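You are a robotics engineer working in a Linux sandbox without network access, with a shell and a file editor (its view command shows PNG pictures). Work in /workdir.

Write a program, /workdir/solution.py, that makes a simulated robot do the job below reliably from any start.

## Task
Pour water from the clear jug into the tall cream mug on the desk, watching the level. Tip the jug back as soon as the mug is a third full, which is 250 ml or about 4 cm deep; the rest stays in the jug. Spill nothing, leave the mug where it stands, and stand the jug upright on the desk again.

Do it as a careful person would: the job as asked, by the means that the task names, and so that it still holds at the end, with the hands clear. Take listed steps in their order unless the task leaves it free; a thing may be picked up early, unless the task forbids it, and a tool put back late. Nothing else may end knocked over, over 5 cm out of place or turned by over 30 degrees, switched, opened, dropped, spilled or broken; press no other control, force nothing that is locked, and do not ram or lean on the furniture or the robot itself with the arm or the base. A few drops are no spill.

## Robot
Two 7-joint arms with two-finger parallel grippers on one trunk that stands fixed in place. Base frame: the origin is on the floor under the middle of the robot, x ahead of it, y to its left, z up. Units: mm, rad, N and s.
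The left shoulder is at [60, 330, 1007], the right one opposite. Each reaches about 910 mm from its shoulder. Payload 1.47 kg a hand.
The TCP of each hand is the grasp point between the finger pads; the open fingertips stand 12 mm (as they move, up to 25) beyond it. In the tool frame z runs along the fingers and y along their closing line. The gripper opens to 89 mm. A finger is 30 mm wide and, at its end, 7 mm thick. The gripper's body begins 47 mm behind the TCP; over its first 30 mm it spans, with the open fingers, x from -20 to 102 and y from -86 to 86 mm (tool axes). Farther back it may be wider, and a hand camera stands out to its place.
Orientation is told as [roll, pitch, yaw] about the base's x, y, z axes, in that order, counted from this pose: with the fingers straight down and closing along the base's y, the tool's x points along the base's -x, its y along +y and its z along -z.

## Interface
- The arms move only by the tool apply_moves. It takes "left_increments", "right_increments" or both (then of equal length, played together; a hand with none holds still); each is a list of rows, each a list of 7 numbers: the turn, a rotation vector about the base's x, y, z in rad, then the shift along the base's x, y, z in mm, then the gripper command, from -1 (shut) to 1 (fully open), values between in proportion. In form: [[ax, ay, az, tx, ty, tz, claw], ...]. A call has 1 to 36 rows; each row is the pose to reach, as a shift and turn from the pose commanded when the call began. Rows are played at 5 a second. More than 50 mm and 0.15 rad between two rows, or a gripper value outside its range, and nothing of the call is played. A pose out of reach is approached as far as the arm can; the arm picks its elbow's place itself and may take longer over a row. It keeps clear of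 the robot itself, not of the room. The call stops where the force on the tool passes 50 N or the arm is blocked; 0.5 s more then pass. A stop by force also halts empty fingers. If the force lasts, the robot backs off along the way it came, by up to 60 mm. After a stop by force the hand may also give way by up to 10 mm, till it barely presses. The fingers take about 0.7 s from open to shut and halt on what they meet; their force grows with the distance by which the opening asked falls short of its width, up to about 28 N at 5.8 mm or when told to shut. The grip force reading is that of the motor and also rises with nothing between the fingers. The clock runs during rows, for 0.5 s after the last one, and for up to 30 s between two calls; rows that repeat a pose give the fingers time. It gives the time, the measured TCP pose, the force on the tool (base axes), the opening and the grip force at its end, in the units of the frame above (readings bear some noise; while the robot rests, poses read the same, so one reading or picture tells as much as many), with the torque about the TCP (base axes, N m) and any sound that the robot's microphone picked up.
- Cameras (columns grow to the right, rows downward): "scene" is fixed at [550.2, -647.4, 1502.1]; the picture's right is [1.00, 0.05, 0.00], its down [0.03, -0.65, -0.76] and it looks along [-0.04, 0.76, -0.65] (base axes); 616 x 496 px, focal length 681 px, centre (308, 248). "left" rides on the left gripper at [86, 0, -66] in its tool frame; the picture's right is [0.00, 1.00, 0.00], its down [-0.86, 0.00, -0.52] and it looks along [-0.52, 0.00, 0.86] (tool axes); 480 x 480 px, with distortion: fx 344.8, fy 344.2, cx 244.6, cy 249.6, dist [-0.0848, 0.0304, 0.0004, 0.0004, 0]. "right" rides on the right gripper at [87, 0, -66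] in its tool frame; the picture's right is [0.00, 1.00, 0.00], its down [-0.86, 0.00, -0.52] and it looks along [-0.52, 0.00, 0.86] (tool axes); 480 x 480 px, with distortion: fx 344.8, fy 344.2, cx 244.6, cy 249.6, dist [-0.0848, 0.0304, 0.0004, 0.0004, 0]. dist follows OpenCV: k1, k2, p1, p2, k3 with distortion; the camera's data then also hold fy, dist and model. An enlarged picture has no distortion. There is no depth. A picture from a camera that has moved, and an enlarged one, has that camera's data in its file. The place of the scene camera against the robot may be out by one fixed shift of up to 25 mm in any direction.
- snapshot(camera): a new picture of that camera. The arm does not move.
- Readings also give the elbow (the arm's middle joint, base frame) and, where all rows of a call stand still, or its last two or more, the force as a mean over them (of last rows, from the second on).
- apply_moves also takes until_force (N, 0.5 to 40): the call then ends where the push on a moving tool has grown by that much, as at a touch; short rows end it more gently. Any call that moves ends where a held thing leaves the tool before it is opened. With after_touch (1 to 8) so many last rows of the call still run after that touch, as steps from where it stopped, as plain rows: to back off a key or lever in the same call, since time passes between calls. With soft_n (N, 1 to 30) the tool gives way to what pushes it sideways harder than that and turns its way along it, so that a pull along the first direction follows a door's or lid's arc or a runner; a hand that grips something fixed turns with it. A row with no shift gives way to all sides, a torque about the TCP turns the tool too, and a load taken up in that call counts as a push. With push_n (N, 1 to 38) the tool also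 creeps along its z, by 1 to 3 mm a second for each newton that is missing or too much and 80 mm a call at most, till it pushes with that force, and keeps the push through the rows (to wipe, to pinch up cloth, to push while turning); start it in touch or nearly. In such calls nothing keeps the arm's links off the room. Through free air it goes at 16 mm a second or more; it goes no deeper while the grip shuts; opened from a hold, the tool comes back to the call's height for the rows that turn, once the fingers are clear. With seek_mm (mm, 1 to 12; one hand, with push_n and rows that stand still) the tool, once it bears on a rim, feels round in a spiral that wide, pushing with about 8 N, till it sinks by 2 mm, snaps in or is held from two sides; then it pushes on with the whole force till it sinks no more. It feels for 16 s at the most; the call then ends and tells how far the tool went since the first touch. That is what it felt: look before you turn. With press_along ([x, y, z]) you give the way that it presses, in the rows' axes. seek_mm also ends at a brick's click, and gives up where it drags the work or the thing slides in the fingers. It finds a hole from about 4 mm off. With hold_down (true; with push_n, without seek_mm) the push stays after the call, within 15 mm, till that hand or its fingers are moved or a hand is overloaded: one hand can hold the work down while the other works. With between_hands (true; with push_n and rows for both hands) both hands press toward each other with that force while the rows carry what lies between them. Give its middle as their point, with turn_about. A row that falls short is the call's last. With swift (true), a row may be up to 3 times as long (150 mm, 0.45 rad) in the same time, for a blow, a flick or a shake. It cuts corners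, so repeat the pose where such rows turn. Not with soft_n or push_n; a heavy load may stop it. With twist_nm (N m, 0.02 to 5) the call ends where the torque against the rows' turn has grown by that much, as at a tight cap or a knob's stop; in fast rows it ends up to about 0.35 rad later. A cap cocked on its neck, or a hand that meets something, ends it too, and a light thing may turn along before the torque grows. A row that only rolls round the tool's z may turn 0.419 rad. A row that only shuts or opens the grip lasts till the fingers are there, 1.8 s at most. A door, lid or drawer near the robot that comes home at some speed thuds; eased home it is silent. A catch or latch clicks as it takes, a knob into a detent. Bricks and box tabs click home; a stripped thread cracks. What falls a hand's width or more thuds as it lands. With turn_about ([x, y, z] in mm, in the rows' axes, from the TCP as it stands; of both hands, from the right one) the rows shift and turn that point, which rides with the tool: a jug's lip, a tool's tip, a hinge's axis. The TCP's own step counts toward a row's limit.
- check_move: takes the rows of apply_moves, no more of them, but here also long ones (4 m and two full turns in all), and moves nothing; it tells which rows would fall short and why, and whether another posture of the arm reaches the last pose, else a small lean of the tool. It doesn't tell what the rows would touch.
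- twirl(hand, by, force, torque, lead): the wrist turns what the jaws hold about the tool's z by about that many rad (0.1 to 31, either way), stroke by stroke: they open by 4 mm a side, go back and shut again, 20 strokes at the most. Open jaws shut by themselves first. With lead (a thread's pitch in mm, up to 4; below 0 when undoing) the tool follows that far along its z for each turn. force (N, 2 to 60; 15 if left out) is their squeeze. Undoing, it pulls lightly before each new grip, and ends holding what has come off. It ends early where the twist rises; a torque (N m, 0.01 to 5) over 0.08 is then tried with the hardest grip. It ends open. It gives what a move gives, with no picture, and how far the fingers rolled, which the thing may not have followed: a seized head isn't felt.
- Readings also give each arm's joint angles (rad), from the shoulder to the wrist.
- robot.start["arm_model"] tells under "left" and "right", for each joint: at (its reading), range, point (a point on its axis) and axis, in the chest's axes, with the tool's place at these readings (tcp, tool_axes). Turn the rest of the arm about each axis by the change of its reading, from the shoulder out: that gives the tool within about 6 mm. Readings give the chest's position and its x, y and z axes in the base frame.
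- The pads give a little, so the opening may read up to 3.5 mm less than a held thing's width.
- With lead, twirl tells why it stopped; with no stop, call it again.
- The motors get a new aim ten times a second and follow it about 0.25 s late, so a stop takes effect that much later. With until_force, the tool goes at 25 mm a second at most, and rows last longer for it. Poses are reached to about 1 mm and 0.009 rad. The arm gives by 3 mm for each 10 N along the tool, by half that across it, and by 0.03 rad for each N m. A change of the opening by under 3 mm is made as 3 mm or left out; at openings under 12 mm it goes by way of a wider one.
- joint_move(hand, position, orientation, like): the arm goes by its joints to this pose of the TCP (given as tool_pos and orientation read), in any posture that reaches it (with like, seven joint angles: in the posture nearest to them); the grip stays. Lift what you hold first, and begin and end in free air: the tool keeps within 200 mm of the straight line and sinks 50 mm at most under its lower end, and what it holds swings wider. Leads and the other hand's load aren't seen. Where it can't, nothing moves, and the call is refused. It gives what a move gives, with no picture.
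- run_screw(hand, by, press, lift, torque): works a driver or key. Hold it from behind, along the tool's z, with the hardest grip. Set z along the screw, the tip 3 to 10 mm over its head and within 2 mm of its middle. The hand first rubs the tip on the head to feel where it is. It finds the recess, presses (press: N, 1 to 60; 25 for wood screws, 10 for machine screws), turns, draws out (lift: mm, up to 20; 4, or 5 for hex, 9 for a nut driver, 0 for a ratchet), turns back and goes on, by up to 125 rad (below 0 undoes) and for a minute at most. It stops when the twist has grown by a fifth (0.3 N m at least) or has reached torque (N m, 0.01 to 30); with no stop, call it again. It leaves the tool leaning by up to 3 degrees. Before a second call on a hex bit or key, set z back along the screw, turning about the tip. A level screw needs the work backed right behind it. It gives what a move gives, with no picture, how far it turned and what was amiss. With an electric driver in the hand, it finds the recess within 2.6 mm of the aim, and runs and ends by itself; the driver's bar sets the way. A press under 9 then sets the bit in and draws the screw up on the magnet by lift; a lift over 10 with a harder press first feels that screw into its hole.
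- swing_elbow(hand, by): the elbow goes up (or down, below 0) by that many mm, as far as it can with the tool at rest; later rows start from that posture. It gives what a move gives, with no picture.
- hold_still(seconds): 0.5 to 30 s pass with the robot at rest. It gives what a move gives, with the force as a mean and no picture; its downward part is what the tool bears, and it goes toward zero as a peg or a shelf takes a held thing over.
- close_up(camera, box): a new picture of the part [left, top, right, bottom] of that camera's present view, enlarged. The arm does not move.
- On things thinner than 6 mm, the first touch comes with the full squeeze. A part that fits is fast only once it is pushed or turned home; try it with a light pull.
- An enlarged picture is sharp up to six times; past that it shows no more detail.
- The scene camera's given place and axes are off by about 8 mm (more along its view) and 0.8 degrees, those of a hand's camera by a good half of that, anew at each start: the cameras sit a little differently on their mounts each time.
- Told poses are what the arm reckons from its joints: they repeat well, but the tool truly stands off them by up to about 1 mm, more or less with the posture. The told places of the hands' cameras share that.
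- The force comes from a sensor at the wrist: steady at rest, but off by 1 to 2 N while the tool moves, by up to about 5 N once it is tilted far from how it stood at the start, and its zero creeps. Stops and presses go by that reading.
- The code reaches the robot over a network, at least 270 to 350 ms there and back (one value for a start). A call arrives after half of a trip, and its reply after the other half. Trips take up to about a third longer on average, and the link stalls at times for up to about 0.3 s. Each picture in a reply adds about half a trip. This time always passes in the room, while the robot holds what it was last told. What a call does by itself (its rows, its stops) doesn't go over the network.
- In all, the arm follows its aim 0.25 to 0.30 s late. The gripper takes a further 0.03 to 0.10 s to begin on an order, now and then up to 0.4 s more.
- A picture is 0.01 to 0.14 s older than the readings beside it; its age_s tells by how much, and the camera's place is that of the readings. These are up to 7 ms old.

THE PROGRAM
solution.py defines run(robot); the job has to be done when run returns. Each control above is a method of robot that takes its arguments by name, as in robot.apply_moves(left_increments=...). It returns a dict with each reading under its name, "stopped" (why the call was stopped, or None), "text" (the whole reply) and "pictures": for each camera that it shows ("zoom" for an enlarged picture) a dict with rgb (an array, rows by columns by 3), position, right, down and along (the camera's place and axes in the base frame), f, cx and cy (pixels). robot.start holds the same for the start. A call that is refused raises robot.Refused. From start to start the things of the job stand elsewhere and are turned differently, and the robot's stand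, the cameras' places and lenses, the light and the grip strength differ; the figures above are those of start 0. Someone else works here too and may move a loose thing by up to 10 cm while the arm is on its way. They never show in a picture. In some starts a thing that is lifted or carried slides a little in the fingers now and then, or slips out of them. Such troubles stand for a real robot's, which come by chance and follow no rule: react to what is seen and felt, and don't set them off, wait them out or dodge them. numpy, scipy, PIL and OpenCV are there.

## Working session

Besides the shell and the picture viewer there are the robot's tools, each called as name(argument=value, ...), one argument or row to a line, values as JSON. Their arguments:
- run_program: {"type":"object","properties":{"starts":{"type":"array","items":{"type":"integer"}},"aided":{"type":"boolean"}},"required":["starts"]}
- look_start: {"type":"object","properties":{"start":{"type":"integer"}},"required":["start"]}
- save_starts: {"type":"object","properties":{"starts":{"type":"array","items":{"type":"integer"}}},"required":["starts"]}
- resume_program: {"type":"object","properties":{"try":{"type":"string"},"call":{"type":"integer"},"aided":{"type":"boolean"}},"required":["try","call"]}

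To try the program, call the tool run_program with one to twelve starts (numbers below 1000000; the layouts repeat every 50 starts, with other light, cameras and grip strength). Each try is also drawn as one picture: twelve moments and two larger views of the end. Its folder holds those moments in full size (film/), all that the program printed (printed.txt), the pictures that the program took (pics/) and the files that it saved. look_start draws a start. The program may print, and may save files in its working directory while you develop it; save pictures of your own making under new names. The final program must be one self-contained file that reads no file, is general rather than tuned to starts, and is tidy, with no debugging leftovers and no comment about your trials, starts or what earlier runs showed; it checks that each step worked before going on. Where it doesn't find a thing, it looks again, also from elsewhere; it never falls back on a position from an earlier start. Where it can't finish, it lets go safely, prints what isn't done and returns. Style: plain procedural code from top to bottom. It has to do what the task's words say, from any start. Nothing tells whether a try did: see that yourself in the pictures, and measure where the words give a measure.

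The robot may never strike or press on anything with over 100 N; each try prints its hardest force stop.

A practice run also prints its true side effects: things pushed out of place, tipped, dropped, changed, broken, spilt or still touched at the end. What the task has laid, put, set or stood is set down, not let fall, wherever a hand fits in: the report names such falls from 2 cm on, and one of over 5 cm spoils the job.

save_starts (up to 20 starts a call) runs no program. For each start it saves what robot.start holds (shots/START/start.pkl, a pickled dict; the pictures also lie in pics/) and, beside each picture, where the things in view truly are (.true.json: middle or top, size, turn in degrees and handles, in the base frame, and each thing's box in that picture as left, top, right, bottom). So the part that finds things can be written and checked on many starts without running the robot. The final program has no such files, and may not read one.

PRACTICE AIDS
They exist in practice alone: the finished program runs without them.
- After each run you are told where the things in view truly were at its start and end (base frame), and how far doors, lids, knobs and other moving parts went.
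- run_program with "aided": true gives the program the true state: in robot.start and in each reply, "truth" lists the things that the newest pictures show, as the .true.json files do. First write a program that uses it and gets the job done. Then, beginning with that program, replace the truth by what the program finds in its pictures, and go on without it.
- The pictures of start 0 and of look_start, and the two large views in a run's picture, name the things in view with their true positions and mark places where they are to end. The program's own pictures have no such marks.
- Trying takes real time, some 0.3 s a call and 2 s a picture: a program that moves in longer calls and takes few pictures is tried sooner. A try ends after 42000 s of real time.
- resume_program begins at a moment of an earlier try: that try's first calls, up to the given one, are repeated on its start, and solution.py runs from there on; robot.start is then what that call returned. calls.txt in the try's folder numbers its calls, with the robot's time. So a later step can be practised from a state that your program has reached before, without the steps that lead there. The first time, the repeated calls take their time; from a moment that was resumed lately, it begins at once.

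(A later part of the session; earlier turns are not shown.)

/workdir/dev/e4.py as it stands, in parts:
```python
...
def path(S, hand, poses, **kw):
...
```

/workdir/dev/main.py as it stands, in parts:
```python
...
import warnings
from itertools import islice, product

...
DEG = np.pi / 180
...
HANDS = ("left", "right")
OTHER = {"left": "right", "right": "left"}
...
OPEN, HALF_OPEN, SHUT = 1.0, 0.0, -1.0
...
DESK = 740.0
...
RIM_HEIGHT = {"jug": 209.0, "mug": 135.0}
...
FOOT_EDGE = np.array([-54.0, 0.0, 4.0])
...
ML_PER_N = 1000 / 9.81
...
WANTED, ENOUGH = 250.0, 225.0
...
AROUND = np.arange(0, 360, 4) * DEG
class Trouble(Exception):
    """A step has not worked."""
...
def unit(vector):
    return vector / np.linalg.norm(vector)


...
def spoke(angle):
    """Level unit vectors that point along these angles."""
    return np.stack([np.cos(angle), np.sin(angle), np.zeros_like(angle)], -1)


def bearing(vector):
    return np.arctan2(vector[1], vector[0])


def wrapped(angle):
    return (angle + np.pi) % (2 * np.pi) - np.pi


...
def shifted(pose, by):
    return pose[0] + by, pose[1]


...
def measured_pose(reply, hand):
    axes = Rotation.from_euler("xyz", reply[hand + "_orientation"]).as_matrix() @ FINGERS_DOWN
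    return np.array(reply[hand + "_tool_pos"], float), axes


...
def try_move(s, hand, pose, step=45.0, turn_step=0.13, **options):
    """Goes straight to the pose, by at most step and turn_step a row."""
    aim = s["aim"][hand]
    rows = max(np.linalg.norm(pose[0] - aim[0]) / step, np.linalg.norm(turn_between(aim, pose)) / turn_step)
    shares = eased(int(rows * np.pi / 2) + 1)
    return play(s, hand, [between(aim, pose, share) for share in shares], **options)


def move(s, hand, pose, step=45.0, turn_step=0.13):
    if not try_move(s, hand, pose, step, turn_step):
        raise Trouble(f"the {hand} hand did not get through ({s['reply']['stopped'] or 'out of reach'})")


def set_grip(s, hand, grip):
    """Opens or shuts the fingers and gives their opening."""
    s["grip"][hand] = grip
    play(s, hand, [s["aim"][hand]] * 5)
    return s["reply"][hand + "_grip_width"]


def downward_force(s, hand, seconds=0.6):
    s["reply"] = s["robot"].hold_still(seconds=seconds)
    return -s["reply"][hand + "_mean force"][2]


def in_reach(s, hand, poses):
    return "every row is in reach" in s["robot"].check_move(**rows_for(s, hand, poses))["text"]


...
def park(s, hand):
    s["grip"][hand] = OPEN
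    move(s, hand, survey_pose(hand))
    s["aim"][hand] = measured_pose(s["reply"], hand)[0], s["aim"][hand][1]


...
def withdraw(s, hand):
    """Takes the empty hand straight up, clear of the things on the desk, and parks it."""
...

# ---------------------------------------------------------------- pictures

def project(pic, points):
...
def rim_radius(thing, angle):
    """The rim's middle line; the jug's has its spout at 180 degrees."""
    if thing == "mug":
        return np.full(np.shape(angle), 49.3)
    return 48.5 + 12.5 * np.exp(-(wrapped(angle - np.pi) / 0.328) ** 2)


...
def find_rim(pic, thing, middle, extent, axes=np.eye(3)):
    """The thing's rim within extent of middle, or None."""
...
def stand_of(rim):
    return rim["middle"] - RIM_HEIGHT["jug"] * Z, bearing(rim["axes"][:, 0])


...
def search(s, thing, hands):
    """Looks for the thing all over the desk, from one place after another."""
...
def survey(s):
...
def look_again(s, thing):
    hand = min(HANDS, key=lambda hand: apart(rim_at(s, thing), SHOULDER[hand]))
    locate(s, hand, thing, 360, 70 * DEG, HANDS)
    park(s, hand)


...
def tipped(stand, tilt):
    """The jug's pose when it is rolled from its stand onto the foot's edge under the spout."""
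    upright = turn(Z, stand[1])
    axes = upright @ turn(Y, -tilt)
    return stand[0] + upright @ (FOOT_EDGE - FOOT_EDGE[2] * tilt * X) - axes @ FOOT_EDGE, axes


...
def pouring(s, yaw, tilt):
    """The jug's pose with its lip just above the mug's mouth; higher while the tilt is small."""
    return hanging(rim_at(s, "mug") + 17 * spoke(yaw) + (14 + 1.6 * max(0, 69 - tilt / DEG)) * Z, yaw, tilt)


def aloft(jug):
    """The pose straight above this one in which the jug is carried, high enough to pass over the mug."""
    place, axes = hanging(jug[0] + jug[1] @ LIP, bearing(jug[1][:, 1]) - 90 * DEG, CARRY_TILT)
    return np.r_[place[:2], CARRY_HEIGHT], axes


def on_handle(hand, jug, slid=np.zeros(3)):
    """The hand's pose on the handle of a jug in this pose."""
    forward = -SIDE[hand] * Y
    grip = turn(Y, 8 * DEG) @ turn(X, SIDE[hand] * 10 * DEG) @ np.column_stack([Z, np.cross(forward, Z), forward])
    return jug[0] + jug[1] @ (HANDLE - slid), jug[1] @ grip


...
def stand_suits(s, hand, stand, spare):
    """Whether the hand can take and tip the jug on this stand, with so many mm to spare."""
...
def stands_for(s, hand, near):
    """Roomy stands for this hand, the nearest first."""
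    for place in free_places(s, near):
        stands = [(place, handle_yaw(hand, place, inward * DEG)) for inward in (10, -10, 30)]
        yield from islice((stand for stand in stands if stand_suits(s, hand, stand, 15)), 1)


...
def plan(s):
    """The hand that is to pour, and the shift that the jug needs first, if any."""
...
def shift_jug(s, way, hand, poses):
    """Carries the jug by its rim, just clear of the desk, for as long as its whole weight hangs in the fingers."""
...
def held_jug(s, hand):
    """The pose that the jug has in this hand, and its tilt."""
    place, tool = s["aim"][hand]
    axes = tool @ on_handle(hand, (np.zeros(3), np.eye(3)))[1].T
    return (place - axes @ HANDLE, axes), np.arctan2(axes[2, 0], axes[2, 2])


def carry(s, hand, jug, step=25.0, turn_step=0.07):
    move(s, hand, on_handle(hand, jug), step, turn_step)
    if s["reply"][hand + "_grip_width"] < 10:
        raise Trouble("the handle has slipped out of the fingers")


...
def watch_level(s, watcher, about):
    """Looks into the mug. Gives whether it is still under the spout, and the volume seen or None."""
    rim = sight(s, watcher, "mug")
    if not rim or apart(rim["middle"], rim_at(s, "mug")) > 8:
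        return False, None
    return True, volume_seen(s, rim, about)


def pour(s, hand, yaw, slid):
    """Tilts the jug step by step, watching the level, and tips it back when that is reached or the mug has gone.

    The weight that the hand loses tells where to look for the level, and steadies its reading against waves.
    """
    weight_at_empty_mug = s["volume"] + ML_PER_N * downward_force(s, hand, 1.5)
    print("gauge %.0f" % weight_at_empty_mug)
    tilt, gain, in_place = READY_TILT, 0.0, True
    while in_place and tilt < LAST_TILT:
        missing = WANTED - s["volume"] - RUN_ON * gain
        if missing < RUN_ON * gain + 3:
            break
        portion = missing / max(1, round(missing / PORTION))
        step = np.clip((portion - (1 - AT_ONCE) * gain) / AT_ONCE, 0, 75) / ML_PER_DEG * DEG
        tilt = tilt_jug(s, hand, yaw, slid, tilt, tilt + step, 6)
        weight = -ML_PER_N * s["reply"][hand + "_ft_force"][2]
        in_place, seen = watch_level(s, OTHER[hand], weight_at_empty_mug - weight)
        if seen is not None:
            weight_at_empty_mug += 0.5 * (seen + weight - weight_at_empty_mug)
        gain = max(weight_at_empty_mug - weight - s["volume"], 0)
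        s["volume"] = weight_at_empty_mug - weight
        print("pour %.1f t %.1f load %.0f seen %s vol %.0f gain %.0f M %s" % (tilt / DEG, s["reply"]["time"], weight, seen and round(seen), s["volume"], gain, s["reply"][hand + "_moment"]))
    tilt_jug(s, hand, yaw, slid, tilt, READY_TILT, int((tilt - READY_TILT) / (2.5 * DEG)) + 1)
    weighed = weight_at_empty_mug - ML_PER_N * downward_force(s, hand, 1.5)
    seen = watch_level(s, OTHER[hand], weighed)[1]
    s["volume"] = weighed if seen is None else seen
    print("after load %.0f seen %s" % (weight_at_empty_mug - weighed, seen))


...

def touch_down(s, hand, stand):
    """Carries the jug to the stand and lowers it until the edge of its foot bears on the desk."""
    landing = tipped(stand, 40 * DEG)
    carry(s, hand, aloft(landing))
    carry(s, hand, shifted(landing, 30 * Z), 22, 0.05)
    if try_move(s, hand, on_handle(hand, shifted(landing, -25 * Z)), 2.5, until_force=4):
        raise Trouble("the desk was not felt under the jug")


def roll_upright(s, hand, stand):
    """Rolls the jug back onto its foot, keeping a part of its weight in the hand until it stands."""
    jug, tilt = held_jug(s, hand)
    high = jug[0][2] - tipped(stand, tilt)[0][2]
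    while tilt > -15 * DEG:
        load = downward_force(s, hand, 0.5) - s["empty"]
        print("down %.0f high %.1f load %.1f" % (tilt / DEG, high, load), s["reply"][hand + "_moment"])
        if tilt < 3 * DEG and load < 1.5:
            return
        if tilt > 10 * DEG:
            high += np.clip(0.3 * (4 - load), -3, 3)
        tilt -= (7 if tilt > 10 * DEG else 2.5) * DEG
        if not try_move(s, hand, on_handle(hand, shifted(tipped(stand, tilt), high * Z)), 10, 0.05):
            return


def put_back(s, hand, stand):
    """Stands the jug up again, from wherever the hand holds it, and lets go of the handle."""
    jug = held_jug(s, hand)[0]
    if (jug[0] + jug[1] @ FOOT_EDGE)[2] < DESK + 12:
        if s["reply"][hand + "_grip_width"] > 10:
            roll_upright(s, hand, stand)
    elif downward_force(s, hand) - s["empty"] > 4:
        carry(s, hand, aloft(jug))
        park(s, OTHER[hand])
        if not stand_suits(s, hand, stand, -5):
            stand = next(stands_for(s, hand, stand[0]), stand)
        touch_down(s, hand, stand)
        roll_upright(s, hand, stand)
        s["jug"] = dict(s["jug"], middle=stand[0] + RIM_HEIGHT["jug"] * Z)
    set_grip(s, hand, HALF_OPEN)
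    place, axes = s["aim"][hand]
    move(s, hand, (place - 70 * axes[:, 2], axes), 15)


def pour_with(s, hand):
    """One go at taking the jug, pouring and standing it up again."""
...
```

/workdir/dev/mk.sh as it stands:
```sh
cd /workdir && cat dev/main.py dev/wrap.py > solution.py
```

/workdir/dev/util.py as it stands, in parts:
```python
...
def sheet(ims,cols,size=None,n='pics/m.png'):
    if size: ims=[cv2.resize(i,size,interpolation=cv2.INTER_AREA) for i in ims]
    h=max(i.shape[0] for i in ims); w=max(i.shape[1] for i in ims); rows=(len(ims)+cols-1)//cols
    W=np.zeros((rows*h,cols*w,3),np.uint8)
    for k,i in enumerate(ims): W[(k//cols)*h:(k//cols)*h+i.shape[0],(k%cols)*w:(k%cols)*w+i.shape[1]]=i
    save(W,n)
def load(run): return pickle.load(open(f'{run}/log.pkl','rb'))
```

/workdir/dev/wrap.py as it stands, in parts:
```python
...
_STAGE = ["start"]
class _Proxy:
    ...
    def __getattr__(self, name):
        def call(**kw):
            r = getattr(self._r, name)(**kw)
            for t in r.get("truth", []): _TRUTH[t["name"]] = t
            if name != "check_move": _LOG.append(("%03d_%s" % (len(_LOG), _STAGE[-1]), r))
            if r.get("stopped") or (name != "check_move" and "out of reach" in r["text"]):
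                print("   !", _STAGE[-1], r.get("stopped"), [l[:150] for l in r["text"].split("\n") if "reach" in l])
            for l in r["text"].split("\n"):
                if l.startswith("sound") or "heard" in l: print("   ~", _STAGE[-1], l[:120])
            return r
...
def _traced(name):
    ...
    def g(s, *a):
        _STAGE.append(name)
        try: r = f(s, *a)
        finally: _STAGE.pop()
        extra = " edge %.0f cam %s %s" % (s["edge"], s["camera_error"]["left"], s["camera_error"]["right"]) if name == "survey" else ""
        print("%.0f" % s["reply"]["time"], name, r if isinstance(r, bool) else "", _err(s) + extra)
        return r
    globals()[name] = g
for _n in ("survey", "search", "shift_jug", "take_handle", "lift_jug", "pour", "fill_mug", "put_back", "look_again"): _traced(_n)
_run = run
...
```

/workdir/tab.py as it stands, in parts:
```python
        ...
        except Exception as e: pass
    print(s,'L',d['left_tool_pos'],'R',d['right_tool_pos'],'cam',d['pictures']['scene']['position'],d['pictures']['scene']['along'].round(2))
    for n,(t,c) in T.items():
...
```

```bash
cd /workdir; cat > dev/ed.py <<'E'
import re
class Ed:
    def __init__(s,p='dev/main.py'): s.p=p; s.t=open(p).read()
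    def rep(s,a,b,n=1):
        assert s.t.count(a)>=1,a
        assert n==0 or s.t.count(a)==n,(a,s.t.count(a))
        s.t=s.t.replace(a,b)
    def func(s,name,new):
        m=re.search(r'^def %s\(.*?(?=^def |^# -----|\Z)'%name,s.t,re.S|re.M); assert m,name
        s.t=s.t[:m.start()]+(new.strip('\n')+'\n\n\n' if new else '')+s.t[m.end():]
    def save(s): open(s.p,'w').write(s.t.rstrip('\n')+'\n')
E
python3 - <<'E'
import sys; sys.path.insert(0,'dev')
from ed import Ed
e=Ed()
e.func('touch_down','''
def touch_down(s, hand, stand):
    """Carries the jug to the stand and lowers it. Tells whether the edge of its foot has come to bear on the desk."""
    landing = tipped(stand, 40 * DEG)
    for jug in (aloft(held_jug(s, hand)[0]), aloft(landing), shifted(landing, 35 * Z)):
        if not try_move(s, hand, on_handle(hand, jug), 22, 0.06):
            return False
    try_move(s, hand, on_handle(hand, shifted(landing, -25 * Z)), 2.5, until_force=4)
    return bool(s["reply"]["stopped"])
''')
e.func('put_back','''
def put_back(s, hand, stand):
    """Stands the jug up again, from wherever the hand holds it, and lets go of the handle."""
    jug = held_jug(s, hand)[0]
    if (jug[0] + jug[1] @ FOOT_EDGE)[2] < DESK + 12:
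        if s["reply"][hand + "_grip_width"] > 10:
            roll_upright(s, hand, stand)
    elif downward_force(s, hand) - s["empty"] > 4:
        carry(s, hand, aloft(jug))
        park(s, OTHER[hand])
        stands = chain([stand] if stand_suits(s, hand, stand, -5) else [], islice(stands_for(s, hand, stand[0]), 3), [stand])
        stand = next((stand for stand in stands if touch_down(s, hand, stand)), None)
        if not stand:
            raise Trouble("the jug found no footing on the desk")
        roll_upright(s, hand, stand)
        s["jug"] = dict(s["jug"], middle=stand[0] + RIM_HEIGHT["jug"] * Z)
    set_grip(s, hand, HALF_OPEN)
    place, axes = s["aim"][hand]
    move(s, hand, (place - 70 * axes[:, 2], axes), 15)
''')
e.rep('import islice, product','import chain, islice, product')
e.func('run','''
def clear_hands(s):
    """Parks both hands after a step has gone wrong; one that has the jug stands it up first."""
    for hand in HANDS:
        if s["grip"][hand] == SHUT:
            put_back(s, hand, stand_of(s["jug"]))
        withdraw(s, hand)


def run(robot):
    s = {"robot": robot, "reply": robot.start, "volume": 0.0, "floor": None,
         "aim": {hand: measured_pose(robot.start, hand) for hand in HANDS},
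         "grip": {hand: OPEN for hand in HANDS},
         "camera_error": {camera: np.zeros(3) for camera in HANDS + ("scene",)}}
    try:
        survey(s)
        for _ in range(10):
            hand, shift = plan(s)
            try:
                if shift:
                    shift_jug(s, *shift)
                else:
                    pour_with(s, hand)
            except Trouble as trouble:
                print(f"Beginning anew, since {trouble}.")
                clear_hands(s)
            look_again(s, "mug")
            look_again(s, "jug")
            if s["volume"] > ENOUGH:
                print(f"Done: the mug holds about {s['volume']:.0f} ml and the jug stands on the desk.")
                return
        raise Trouble("the jug could not be brought to the mug")
    except (Trouble, robot.Refused) as trouble:
        print(f"Not done, since {trouble}. The mug holds about {s['volume']:.0f} of {WANTED:.0f} ml.")
''')
e.rep('''        print("down %.0f high %.1f load %.1f" % (tilt / DEG, high, load), s["reply"][hand + "_moment"])\n''','')
e.save()
w=open('dev/wrap.py').read()
w=w.replace('''" edge %.0f cam %s %s" % (s["edge"], s["camera_error"]["left"], s["camera_error"]["right"]) if name == "survey" else ""''','''" corner %s" % s["corner"][:2] if name == "survey" else ""
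        if name == "shift_jug": extra = " by %s%s to %s %.0f" % (a[1], " lean" if a[2][0][1][2, 2] > -0.99 else "", a[0][-1][0][:2], wrapped(a[0][-1][1]) / DEG)
        if name == "take_handle": extra = " " + a[0]
        if name == "look_again" and a[0] == "mug": return r''')
w=w.replace('''if r.get("stopped") or (name''','''if (r.get("stopped") and _STAGE[-1] != "put_back") or (name''').replace('_STAGE[-1], r.get("stopped"),','_STAGE[-1], len(_LOG), str(r.get("stopped"))[:90],')
w=w.replace('"lift_jug", "pour", "fill_mug", ','"pour", ')
open('dev/wrap.py','w').write(w)
open('dev/nopour.py','w').write('''

def pour(s, hand, yaw, slid):
    print("load %.0f" % (ML_PER_N * (downward_force(s, hand, 1.5) - s["empty"])), "level", watch_level(s, OTHER[hand], 0),
          "reach", in_reach(s, hand, [on_handle(hand, pouring(s, yaw, t * DEG), slid) for t in range(60, 101, 5)]))
    s["volume"] = 250.0
''')
open('dev/mk.sh','w').write('cd /workdir && cat dev/main.py $1 dev/wrap.py > solution.py\n')
E
sh dev/mk.sh dev/nopour.py; python3 -c "import solution"; sed -n '/^def lower_until/,/^def take_handle/p' dev/main.py
```

```text
def lower_until_standing(s, hand, empty):
    """Lowers the hand until the desk bears what it holds."""
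    for _ in range(20):
        load = downward_force(s, hand) - empty
        if load < 2.0:
            return
        try_move(s, hand, shifted(s["aim"][hand], -np.clip(0.45 * load, 2, 5) * Z), 2.5)


def shift_jug(s, way, hand, poses):
    """Carries the jug by its rim, just clear of the desk, for as long as its whole weight hangs in the fingers."""
    above, *poses, _ = poses
    s["grip"][hand] = HALF_OPEN
    move(s, hand, fingers_down(hand, above[0] + 20 * Z))
    move(s, hand, above)
    if not mug_has_moved(s, take_picture(s, OTHER[hand])):
        move(s, hand, shifted(poses[0], 70 * Z))
        unmoved = jug_is_at(find_rim(take_picture(s, hand), "jug", rim_at(s, "jug"), (15, 15)), way[0])
        if unmoved and try_move(s, hand, poses[0], 8, until_force=4):
            empty = downward_force(s, hand)
            if 2 < set_grip(s, hand, SHUT) < 14 and try_move(s, hand, shifted(poses[0], 18 * Z), 5):
                for stand, pose in zip(way[1:], poses[1:]):
                    if (downward_force(s, hand) - empty < 6
                            or not try_move(s, hand, shifted(pose, 18 * Z), 10, 0.11, until_force=5)):
                        break
                    s["jug"] = dict(s["jug"], middle=stand[0] + RIM_HEIGHT["jug"] * Z)
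            lower_until_standing(s, hand, empty)
            set_grip(s, hand, HALF_OPEN)
    withdraw(s, hand)


# ---------------------------------------------------------------- the jug by its handle

def take_handle(s, hand, stand):
```

run_program(
  starts=[0,1,2,9,13,19,21,25],
  aided=true,
)

```text
start 0: the program ran to its end; ended at 377 s after 332 calls; force stops 0; side effects: none; picture: runs/014_start0/film.png
truly, at the start (base frame, mm): water jug middle [693.0, -190.0, 845.0], turned 74.0 degrees; mug middle [691.0, -10.0, 808.0], turned 167.0 degrees
truly, at the end (base frame, mm): water jug middle [688.0, -272.0, 845.0], turned -53.0 degrees; mug middle [691.0, -10.0, 808.0], turned 167.0 degrees
truly, parts that move: tablet power button slides from 0 (shut) to 1 (open) mm: -0 at the start, -0 to -0 on the way, -0 at the end; audio interface gain knob turns from 0 (shut) to 270 (open) degrees: 0 at the start, 0 to 0 on the way, 0 at the end; audio interface phantom switch turns from 0 (shut) to 50 (open) degrees: -0 at the start, -0 to -0 on the way, -0 at the end; audio interface monitor knob turns from 0 (shut) to 270 (open) degrees: 135 at the start, 135 to 135 on the way, 135 at the end; near screen power button slides from 0 (shut) to 2 (open) mm: -0 at the start, -0 to -0 on the way, -0 at the end
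37 survey   jug err [-0.8  2.4] 0.2 mug err [-0.7 -0.2] corner [534. 602.]
67 shift_jug   jug err [-0.8  2.4] 0.2 mug err [-0.7 -0.2] by right to [ 664. -253.] -53
76 look_again   jug err [-0.7  2.3] 0.1 mug err [-3.5  0.3]
106 shift_jug   jug err [-0.7  2.3] 0.1 mug err [-3.5  0.3] by right to [ 664. -253.] -53
116 look_again   jug err [-0.6  2.4] -0.2 mug err [-3.5  0.5]
145 shift_jug   jug err [-0.6  2.4] -0.2 mug err [-3.5  0.5] by right to [ 664. -253.] -53
155 look_again   jug err [-0.7  2.5] -0.2 mug err [-3.4  0.6]
239 shift_jug   jug err [ -4.7 -10.9] 125.8 mug err [-3.4  0.6] by right to [ 664. -253.] -53
249 look_again   jug err [-0.4 -1.8] -0.1 mug err [-3.   0.6]
285 take_handle True  jug err [-0.  -0.5] -1.1 mug err [-3.   0.6] right
floor 6.25 slid [-4.6  0.9 -8.3]
load 1400 level (True, 0.0) reach True
313 pour   jug tilt 57 mug err [-0.7  0.1]
362 put_back   jug err [-3.8  6.9] 0.9 mug err [-0.7  0.1]
377 look_again   jug err [-1.1 -0.9] 0.3 mug err [-3.   0.4]
Done: the mug holds about 250 ml and the jug stands on the desk.

start 1: the program ran to its end; ended at 112 s after 68 calls; force stops 0; side effects: none; picture: runs/014_start1/film.png
truly, at the start (base frame, mm): water jug middle [726.0, -159.0, 845.0], turned -67.0 degrees; mug middle [816.0, 290.0, 808.0], turned 84.0 degrees
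truly, at the end (base frame, mm): water jug middle [724.0, -132.0, 845.0], turned 17.0 degrees; mug middle [816.0, 290.0, 808.0], turned 84.0 degrees; tablet computer middle [907.0, -23.0, 841.0], turned -89.0 degrees; tablet power button middle [942.0, 87.0, 941.0], slid to -0.0 (shut 0.0, open 1.0); interface lead middle [958.0, -253.0, 745.0]; audio interface phantom switch middle [1006.0, -285.0, 780.0], turned to -0.0 degrees (shut 0.0, open 50.0); audio interface monitor knob middle [1011.0, -360.0, 782.0], turned to 135.0 degrees (shut 0.0, open 270.0); computer mouse middle [774.0, -490.0, 765.0], turned -150.0 degrees; mouse mat middle [734.0, -475.0, 741.0], turned -4.0 degrees
truly, parts that move: tablet power button slides from 0 (shut) to 1 (open) mm: -0 at the start, -0 to -0 on the way, -0 at the end; little desk lamp power button slides from 0 (shut) to 3 (open) mm: -0 at the start, -0 to -0 on the way, -0 at the end; audio interface gain knob turns from 0 (shut) to 270 (open) degrees: 0 at the start, 0 to 0 on the way, 0 at the end; audio interface phantom switch turns from 0 (shut) to 50 (open) degrees: -0 at the start, -0 to -0 on the way, -0 at the end; audio interface monitor knob turns from 0 (shut) to 270 (open) degrees: 135 at the start, 135 to 135 on the way, 135 at the end
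39 survey   jug err [ 2.9 -3.6] -0.1 mug err [0.8 0.8] corner [586. 600.]
   ! shift_jug 42 stopped in row 5 (right hand): the force on the tool changed by as much as was asked; the  []
   ! shift_jug 54 None ['right hand out of reach, approached as far as the arm can: row 8 (row 8: the arm is stretched; short by 2.0 mm and 0.105 rad)']
Beginning anew, since the right hand did not get through (out of reach).
   ! start 58 None ['right hand out of reach, approached as far as the arm can: row 2 (row 2: the arm is stretched; short by 1.0 mm and 0.14 rad)']
Not done, since the right hand did not get through (out of reach). The mug holds about 0 of 250 ml.

start 2: the program ran to its end; ended at 250 s after 140 calls; force stops 0; side effects: none; picture: runs/014_start2/film.png
truly, at the start (base frame, mm): water jug middle [632.0, -227.0, 845.0], turned 83.0 degrees; mug middle [557.0, 84.0, 808.0], turned -87.0 degrees
truly, at the end (base frame, mm): water jug middle [575.0, -275.0, 845.0], turned 46.0 degrees; mug middle [557.0, 84.0, 808.0], turned -87.0 degrees; far screen middle [962.0, 167.0, 1136.0], turned -74.0 degrees
truly, parts that move: tablet power button slides from 0 (shut) to 1 (open) mm: -0 at the start, -0 to -0 on the way, -0 at the end; audio interface gain knob turns from 0 (shut) to 270 (open) degrees: 0 at the start, 0 to 0 on the way, 0 at the end; audio interface phantom switch turns from 0 (shut) to 50 (open) degrees: -0 at the start, -0 to -0 on the way, -0 at the end; audio interface monitor knob turns from 0 (shut) to 270 (open) degrees: 135 at the start, 135 to 135 on the way, 135 at the end; far screen power button slides from 0 (shut) to 2 (open) mm: -0 at the start, -0 to -0 on the way, -0 at the end; little desk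 lamp power button slides from 0 (shut) to 3 (open) mm: -0 at the start, -0 to -0 on the way, -0 at the end
37 survey   jug err [-0.5  2. ] 0.4 mug err [-0.4 -1.2] corner [478. 600.]
103 shift_jug   jug err [ 3.7 -7.3] 38.4 mug err [-0.4 -1.2] by right to [ 558. -305.] 48
114 look_again   jug err [0.8 1.1] 0.7 mug err [-0.8 -1.2]
144 take_handle True  jug err [0.8 1.1] 0.7 mug err [-0.8 -1.2] left
floor 6.0 slid [ 0.   1.5 -3.9]
load 1359 level (True, 0.0) reach True
177 pour   jug tilt 55 mug err [-1.3 -1.3]
231 put_back   jug err [-1.6 -2.6] -0.3 mug err [-1.3 -1.3]
249 look_again   jug err [0.6 1.3] 0.2 mug err [-0.5 -1.1]
Done: the mug holds about 250 ml and the jug stands on the desk.

start 9: the program ran to its end; ended at 272 s after 136 calls; force stops 0; side effects: none; picture: runs/014_start9/film.png
truly, at the start (base frame, mm): water jug middle [628.0, -129.0, 845.0], turned -71.0 degrees; mug middle [857.0, 203.0, 808.0], turned -82.0 degrees
truly, at the end (base frame, mm): water jug middle [623.0, -100.0, 845.0], turned 39.0 degrees; mug middle [857.0, 203.0, 808.0], turned -82.0 degrees
truly, parts that move: tablet power button slides from 0 (shut) to 1 (open) mm: -0 at the start, -0 to -0 on the way, -0 at the end; little desk lamp power button slides from 0 (shut) to 3 (open) mm: -0 at the start, -0 to -0 on the way, -0 at the end; audio interface gain knob turns from 0 (shut) to 270 (open) degrees: 0 at the start, 0 to 0 on the way, 0 at the end; far screen power button slides from 0 (shut) to 2 (open) mm: -0 at the start, -0 to -0 on the way, -0 at the end; audio interface phantom switch turns from 0 (shut) to 50 (open) degrees: -0 at the start, -0 to -0 on the way, -0 at the end
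40 survey   jug err [ 0.8 -1.9] -0.9 mug err [ 0.7 -1.9] corner [528. 550.]
120 shift_jug   jug err [-1.3 11.7] -113.9 mug err [ 0.7 -1.9] by right to [ 608. -105.] 42
131 look_again   jug err [2.3 1. ] 0.3 mug err [ 0.9 -1.7]
159 take_handle True  jug err [ 1.6 -0.3] 1.3 mug err [ 0.9 -1.7] left
floor 5.75 slid None
load 1393 level (True, 0.0) reach False
194 pour   jug tilt 50 mug err [ 0.8 -2.7]
254 put_back   jug err [9.2 1. ] 3.3 mug err [ 0.8 -2.7]
271 look_again   jug err [2.3 0.8] 0.3 mug err [ 0.8 -1.7]
Done: the mug holds about 250 ml and the jug stands on the desk.

start 13: the program ran to its end; ended at 445 s after 312 calls; force stops 0; side effects: none; picture: runs/014_start13/film.png
truly, at the start (base frame, mm): water jug middle [630.0, -39.0, 845.0], turned -97.0 degrees; mug middle [822.0, 303.0, 808.0], turned -41.0 degrees
truly, at the end (base frame, mm): water jug middle [625.0, -25.0, 845.0], turned -50.0 degrees; mug middle [822.0, 303.0, 808.0], turned -41.0 degrees
truly, parts that move: little desk lamp power button slides from 0 (shut) to 3 (open) mm: -0 at the start, -0 to -0 on the way, -0 at the end; tablet power button slides from 0 (shut) to 1 (open) mm: -0 at the start, -0 to -0 on the way, -0 at the end
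40 survey   jug err [-0.2 -1. ] -0.7 mug err [ 1.9 -1.5] corner [536. 604.]
78 shift_jug   jug err [ 8.2 -2.1] -1.7 mug err [ 1.9 -1.5] by right to [616. -26.] -53
89 look_again   jug err [ 0.3 -1.6] -0.7 mug err [ 1.7 -1.5]
169 shift_jug   jug err [8.  3.7] -46.7 mug err [ 1.7 -1.5] by right to [616.  -1.] -52
180 look_again   jug err [ 1.7 -0.7] 0.1 mug err [ 1.9 -1. ]
202 shift_jug   jug err [ 1.7 -0.7] 0.1 mug err [ 1.9 -1. ] by right lean to [616.  -1.] 49
213 look_again   jug err [ 1.4 -0.8] 0.2 mug err [ 1.8 -1.5]
234 shift_jug   jug err [ 1.4 -0.8] 0.2 mug err [ 1.8 -1.5] by right lean to [616.  -1.] 49
246 look_again   jug err [ 1.4 -0.6] 0.1 mug err [ 2.  -1.2]
268 shift_jug   jug err [ 1.4 -0.6] 0.1 mug err [ 2.  -1.2] by right lean to [616.  -1.] 49
279 look_again   jug err [ 1.5 -0.7] 0.1 mug err [ 2.1 -1.2]
301 shift_jug   jug err [ 1.5 -0.7] 0.1 mug err [ 2.1 -1.2] by right lean to [616.  -1.] 49
312 look_again   jug err [ 1.5 -0.7] 0.2 mug err [ 1.9 -1.3]
334 shift_jug   jug err [ 1.5 -0.7] 0.2 mug err [ 1.9 -1.3] by right lean to [616.  -1.] 49
345 look_again   jug err [ 1.3 -0.8] 0.3 mug err [ 2.  -1.5]
367 shift_jug   jug err [ 1.3 -0.8] 0.3 mug err [ 2.  -1.5] by right lean to [616.  -1.] 49
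378 look_again   jug err [ 1.3 -0.7] 0.2 mug err [ 1.9 -1.3]
400 shift_jug   jug err [ 1.3 -0.7] 0.2 mug err [ 1.9 -1.3] by right lean to [616.  -1.] 49
412 look_again   jug err [ 1.5 -0.8] 0.1 mug err [ 2.1 -1.3]
434 shift_jug   jug err [ 1.5 -0.8] 0.1 mug err [ 2.1 -1.3] by right lean to [616.  -1.] 49
445 look_again   jug err [ 1.3 -0.7] 0.2 mug err [ 1.9 -1.4]
Not done, since the jug could not be brought to the mug. The mug holds about 0 of 250 ml.

start 19: the program ran to its end; ended at 265 s after 157 calls; force stops 0; side effects: none; picture: runs/014_start19/film.png
truly, at the start (base frame, mm): water jug middle [675.0, -317.0, 845.0], turned -138.0 degrees; mug middle [697.0, 222.0, 808.0], turned -98.0 degrees
truly, at the end (base frame, mm): water jug middle [668.0, -228.0, 845.0], turned 58.0 degrees; mug middle [697.0, 222.0, 808.0], turned -98.0 degrees
truly, parts that move: tablet power button slides from 0 (shut) to 1 (open) mm: -0 at the start, -0 to -0 on the way, -0 at the end; little desk lamp power button slides from 0 (shut) to 3 (open) mm: -0 at the start, -0 to -0 on the way, -0 at the end; audio interface gain knob turns from 0 (shut) to 270 (open) degrees: 0 at the start, 0 to 0 on the way, 0 at the end; audio interface phantom switch turns from 0 (shut) to 50 (open) degrees: -0 at the start, -0 to -0 on the way, -0 at the end; audio interface monitor knob turns from 0 (shut) to 270 (open) degrees: 135 at the start, 135 to 135 on the way, 135 at the end; far screen power button slides from 0 (shut) to 2 (open) mm: -0 at the start, -0 to -0 on the way, -0 at the end
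37 survey   jug err [-2.2 -3.4] -2.5 mug err [-1.4 -0.2] corner [540. 558.]
116 shift_jug   jug err [-6.2  8. ] 163.5 mug err [-1.4 -0.2] by right to [ 645. -247.] 55
125 look_again   jug err [ 1.2 -0.4] -0.6 mug err [-1.7 -0.3]
155 take_handle True  jug err [1.2 0.6] -0.6 mug err [-1.7 -0.3] left
floor 3.25 slid [-5.1 -2.  -1.3]
load 1330 level (True, 0.0) reach True
192 pour   jug tilt 57 mug err [ 1.3 -5.5]
249 put_back   jug err [-1.6 -4.9] -2.6 mug err [ 1.3 -5.5]
265 look_again   jug err [ 0.4 -0.2] -1.3 mug err [-2.  -1.1]
Done: the mug holds about 250 ml and the jug stands on the desk.

start 21: the program ran to its end; ended at 343 s after 261 calls; force stops 0; side effects: none; picture: runs/014_start21/film.png
truly, at the start (base frame, mm): water jug middle [559.0, -186.0, 845.0], turned -42.0 degrees; mug middle [775.0, 336.0, 808.0], turned 165.0 degrees
truly, at the end (base frame, mm): water jug middle [559.0, -186.0, 845.0], turned -42.0 degrees; mug middle [775.0, 336.0, 808.0], turned 165.0 degrees; far screen middle [962.0, 167.0, 1136.0], turned -74.0 degrees
truly, parts that move: little desk lamp power button slides from 0 (shut) to 3 (open) mm: -0 at the start, -0 to -0 on the way, -0 at the end; tablet power button slides from 0 (shut) to 1 (open) mm: -0 at the start, -0 to -0 on the way, -0 at the end
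38 survey   jug err [ 1.4 -2.2] 0.3 mug err [-0.4 -0.1] corner [490. 594.]
57 shift_jug   jug err [ 1.4 -2.2] 0.3 mug err [-0.4 -0.1] by right to [ 570. -161.] 36
68 look_again   jug err [ 1.3 -2.3] 0.2 mug err [-0.5 -0.2]
88 shift_jug   jug err [ 1.3 -2.3] 0.2 mug err [-0.5 -0.2] by right to [ 570. -161.] 36
98 look_again   jug err [ 1.4 -2. ] 0.1 mug err [-0.4 -0.1]
118 shift_jug   jug err [ 1.4 -2. ] 0.1 mug err [-0.4 -0.1] by right to [ 570. -161.] 36
129 look_again   jug err [ 1.3 -2.2] 0.2 mug err [-0.2 -0.2]
149 shift_jug   jug err [ 1.3 -2.2] 0.2 mug err [-0.2 -0.2] by right to [ 570. -161.] 36
160 look_again   jug err [ 1.4 -2. ] 0.2 mug err [-0.6  0.1]
180 shift_jug   jug err [ 1.4 -2. ] 0.2 mug err [-0.6  0.1] by right to [ 570. -161.] 36
190 look_again   jug err [ 1.1 -2.1] 0.4 mug err [-0.4 -0.2]
210 shift_jug   jug err [ 1.1 -2.1] 0.4 mug err [-0.4 -0.2] by right to [ 570. -161.] 36
221 look_again   jug err [ 1.3 -2.1] 0.3 mug err [-0.3 -0.2]
241 shift_jug   jug err [ 1.3 -2.1] 0.3 mug err [-0.3 -0.2] by right to [ 570. -161.] 36
251 look_again   jug err [ 1.5 -2.2] 0.2 mug err [-0.6 -0.1]
271 shift_jug   jug err [ 1.5 -2.2] 0.2 mug err [-0.6 -0.1] by right to [ 570. -161.] 36
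282 look_again   jug err [ 1.3 -2.2] 0.3 mug err [-0.4  0. ]
302 shift_jug   jug err [ 1.3 -2.2] 0.3 mug err [-0.4  0. ] by right to [ 570. -161.] 36
312 look_again   jug err [ 1.4 -2.2] 0.2 mug err [-0.7 -0.4]
332 shift_jug   jug err [ 1.4 -2.2] 0.2 mug err [-0.7 -0.4] by right to [ 570. -161.] 36
343 look_again   jug err [ 1.3 -2.4] 0.3 mug err [-0.4 -0.4]
Not done, since the jug could not be brought to the mug. The mug holds about 0 of 250 ml.

start 25: the program ran to its end; ended at 288 s after 161 calls; force stops 0; side effects: none; picture: runs/014_start25/film.png
truly, at the start (base frame, mm): water jug middle [742.0, -148.0, 845.0], turned 97.0 degrees; mug middle [841.0, 256.0, 808.0], turned -146.0 degrees
truly, at the end (base frame, mm): water jug middle [720.0, -145.0, 845.0], turned 60.0 degrees; mug middle [841.0, 256.0, 808.0], turned -146.0 degrees
truly, parts that move: little desk lamp power button slides from 0 (shut) to 3 (open) mm: -0 at the start, -0 to -0 on the way, -0 at the end; audio interface gain knob turns from 0 (shut) to 270 (open) degrees: 0 at the start, 0 to 0 on the way, 0 at the end; audio interface phantom switch turns from 0 (shut) to 50 (open) degrees: -0 at the start, -0 to -0 on the way, -0 at the end; audio interface monitor knob turns from 0 (shut) to 270 (open) degrees: 135 at the start, 135 to 135 on the way, 135 at the end; far screen power button slides from 0 (shut) to 2 (open) mm: -0 at the start, -0 to -0 on the way, -0 at the end
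38 survey   jug err [-1.2  0.5] 0.3 mug err [-2.1 -0.2] corner [584. 610.]
   ! shift_jug 22 None ['right hand out of reach, approached as far as the arm can: row 9 (row 9: the arm is stretched; short by 5.0 mm and 0.017 rad)']
Beginning anew, since the right hand did not get through (out of reach).
62 look_again   jug err [-1.4  0.4] 0.7 mug err [-2.3 -0.2]
139 shift_jug   jug err [ 3.6 -8.2] 33.7 mug err [-2.3 -0.2] by right lean to [ 714. -170.] 63
150 look_again   jug err [0.  0.7] -0.6 mug err [-2.2 -0.4]
177 take_handle True  jug err [-1.  -0.3] -0.6 mug err [-2.2 -0.4] left
floor 3.5 slid [ -3.9 -23.   -9.9]
load 1396 level (True, 0.0) reach True
214 pour   jug tilt 50 mug err [-3.4 -2.4]
271 put_back   jug err [3.7 6.8] 3.4 mug err [-3.4 -2.4]
288 look_again   jug err [-0.6  0.6] -0.2 mug err [-2.2 -0.1]
Done: the mug holds about 250 ml and the jug stands on the desk.
```

```bash
cd /workdir; cat > /tmp/e.py <<'E'
import sys; sys.path.insert(0,'dev')
from util import *
import main
ims=[]
for k,n in ((0,(1,7)),(13,(1,5)),(21,(1,)),(2,(1,)),(9,(1,)),(19,(1,))):
    L=[(t,r) for t,r in load(f'runs/014_start{k}') if 'shift_jug' in t and r.get('pictures') and 'zoom' not in r['pictures'] and 'right_tool_pos' not in r or ('shift_jug' in t and r.get('pictures'))]
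    for i in n:
        t,r=L[i]; c,p=list(r['pictures'].items())[0]; im=p['rgb'].copy(); cv2.putText(im,f'{k} {t} {c}',(5,15),0,0.5,(255,255,0),1); ims.append(im)
sheet(ims,4,(380,380))
E
python3 /tmp/e.py
```

```text
(no output)
```

View /workdir/pics/m.png

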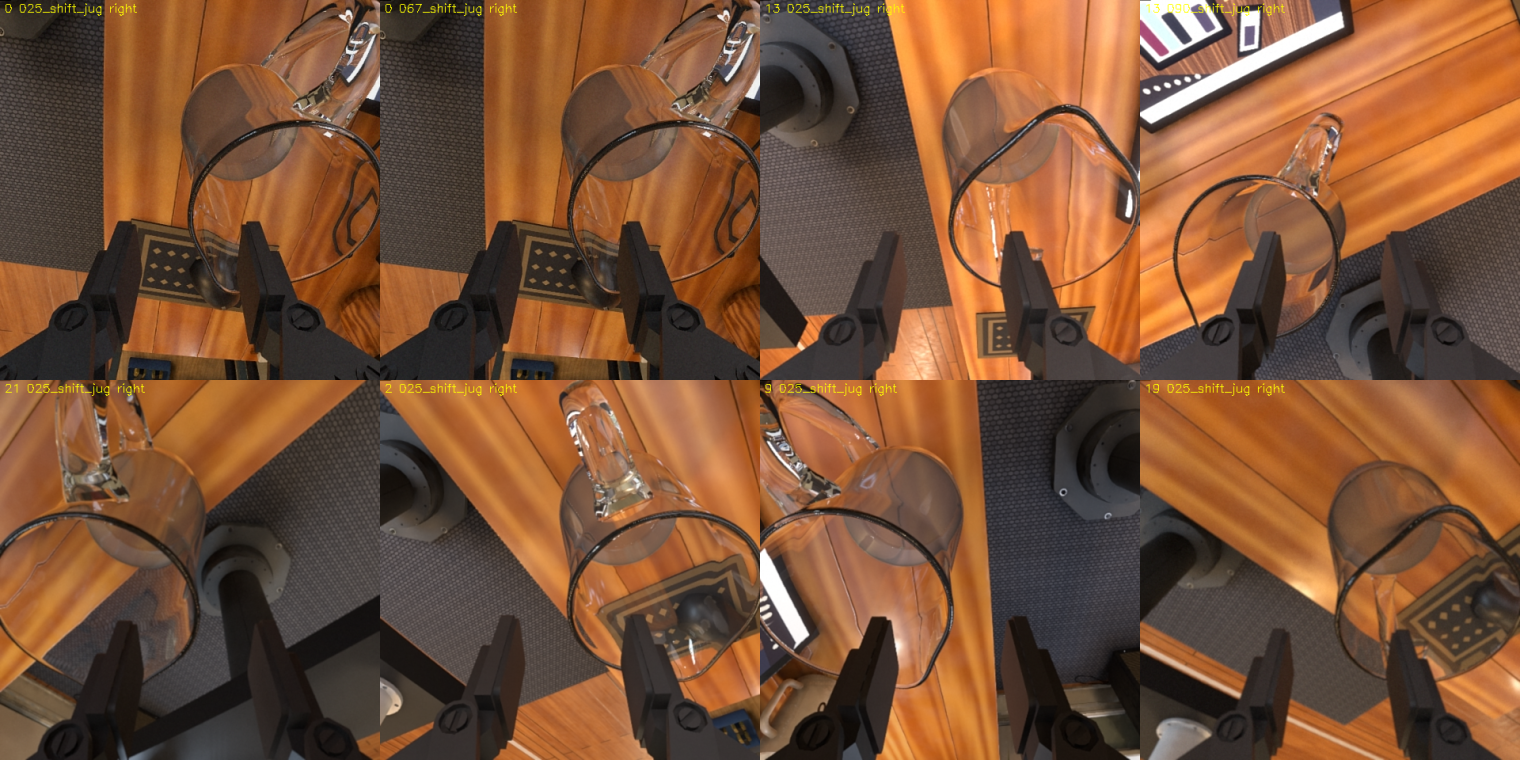

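```bash
cd /workdir; cat > /tmp/e.py <<'E'
import sys; sys.path.insert(0,'dev')
from util import *
import main
from main import *
np.set_printoptions(precision=1,suppress=True)
ims=[]
for k,hand in ((0,'right'),(2,'left'),(9,'left'),(19,'left'),(25,'left')):
    L=load(f'runs/014_start{k}')
    i=[i for i,(t,r) in enumerate(L) if t.endswith('_pour')][0]
    j=max(j for j in range(i) if L[j][1].get('pictures'))
    r=L[j][1]; p=r['pictures']['zoom']
    q=max(q for q in range(j+1) if hand+'_tool_pos' in L[q][1])
    s={'aim':{hand:measured_pose(L[q][1],hand)}}; jug,tilt=held_jug(s,hand)
    T=[t for t in r['truth'] if t['name']=='water jug']
    print(k,'tilt',round(tilt/DEG,1),'yaw',round(bearing(jug[1][:,1])/DEG-90,1),'centre',jug[0]+jug[1]@[26.5,0,105],'handle',jug[0]+jug[1]@[106.5,0,134],[(t['centre'],t['tilt'],t['yaw'],t['handles']) for t in T])
    middle=jug[0]+jug[1]@(209*Z)
    rim=find_rim(p,'jug',middle,(30,30),jug[1])
    print('   dist',np.linalg.norm(p['position']-middle).round(),'view in jug',unit(middle-p['position'])@jug[1]*100, rim and (rim['seen'].round(2),rim['scale'].round(3),(rim['middle']-middle)@jug[1],(rim['by_size']-middle)@jug[1],np.round(bearing((jug[1].T@rim['axes'])[:,0])/DEG,1)))
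    im=p['rgb'].copy()
    for x in main.project(p,middle+(spoke(AROUND)*rim_radius('jug',AROUND)[:,None])@jug[1].T)[::2]: cv2.circle(im,tuple(x.astype(int).tolist()),1,(0,255,0),-1)
    ims.append(im)
sheet(ims,3,(480,480))
E
python3 /tmp/e.py
```

```text
0 tilt 54.1 yaw -83.8 centre [ 726.7 -166.3  939.2] handle [ 729.7 -189.6 1021. ] [([727.0, -171.0, 938.0], 57, -82.0, [[731.0, -191.0, 1021.0]])]
   dist 432.0 view in jug [-38.   45.8 -80.4] (np.float32(0.87), np.float64(0.992), array([ 2.6, -4.1,  0. ]), array([ 1.3, -2.6, -2.8]), np.float64(1.1))
2 tilt 53.8 yaw 65.1 centre [617.5 242.1 942.1] handle [ 627.8  263.6 1023.8] [([620.0, 245.0, 942.0], 55, 65.0, [[630.0, 265.0, 1024.0]])]
   dist 438.0 view in jug [-25.3 -21.8 -94.3] (np.float32(0.99), np.float64(0.995), array([ 2.4,  2.3, -0. ]), array([ 1.9,  1.8, -2.3]), np.float64(0.0))
9 tilt 53.9 yaw -238.0 centre [774.  349.8 941.4] handle [ 761.9  370.2 1023.1] [([781.0, 357.0, 937.0], 50, 130.0, [[761.0, 379.0, 1017.0]])]
   dist 414.0 view in jug [-56.  -57.1 -60.1] None
19 tilt 53.9 yaw 82.1 centre [721.7 388.1 941.9] handle [ 725.4  411.6 1023.6] [([722.0, 389.0, 941.0], 57, 84.0, [[723.0, 410.0, 1024.0]])]
   dist 434.0 view in jug [-31.  -36.3 -87.9] (np.float32(0.98), np.float64(1.004), array([-16.5,  -3. ,   0. ]), array([-15.8,  -2.2,   1.7]), np.float64(-0.1))
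25 tilt 53.8 yaw -249.7 centre [801.1 408.5 941.4] handle [ 793.2  431.  1023.1] [([806.0, 410.0, 938.0], 50, 115.0, [[794.0, 438.0, 1018.0]])]
   dist 421.0 view in jug [-46.8 -54.1 -69.9] (np.float32(0.46), np.float64(0.977), array([ 6.3, -8.9,  0. ]), array([  1.8, -14.5,  -6.9]), np.float64(1.7))
```

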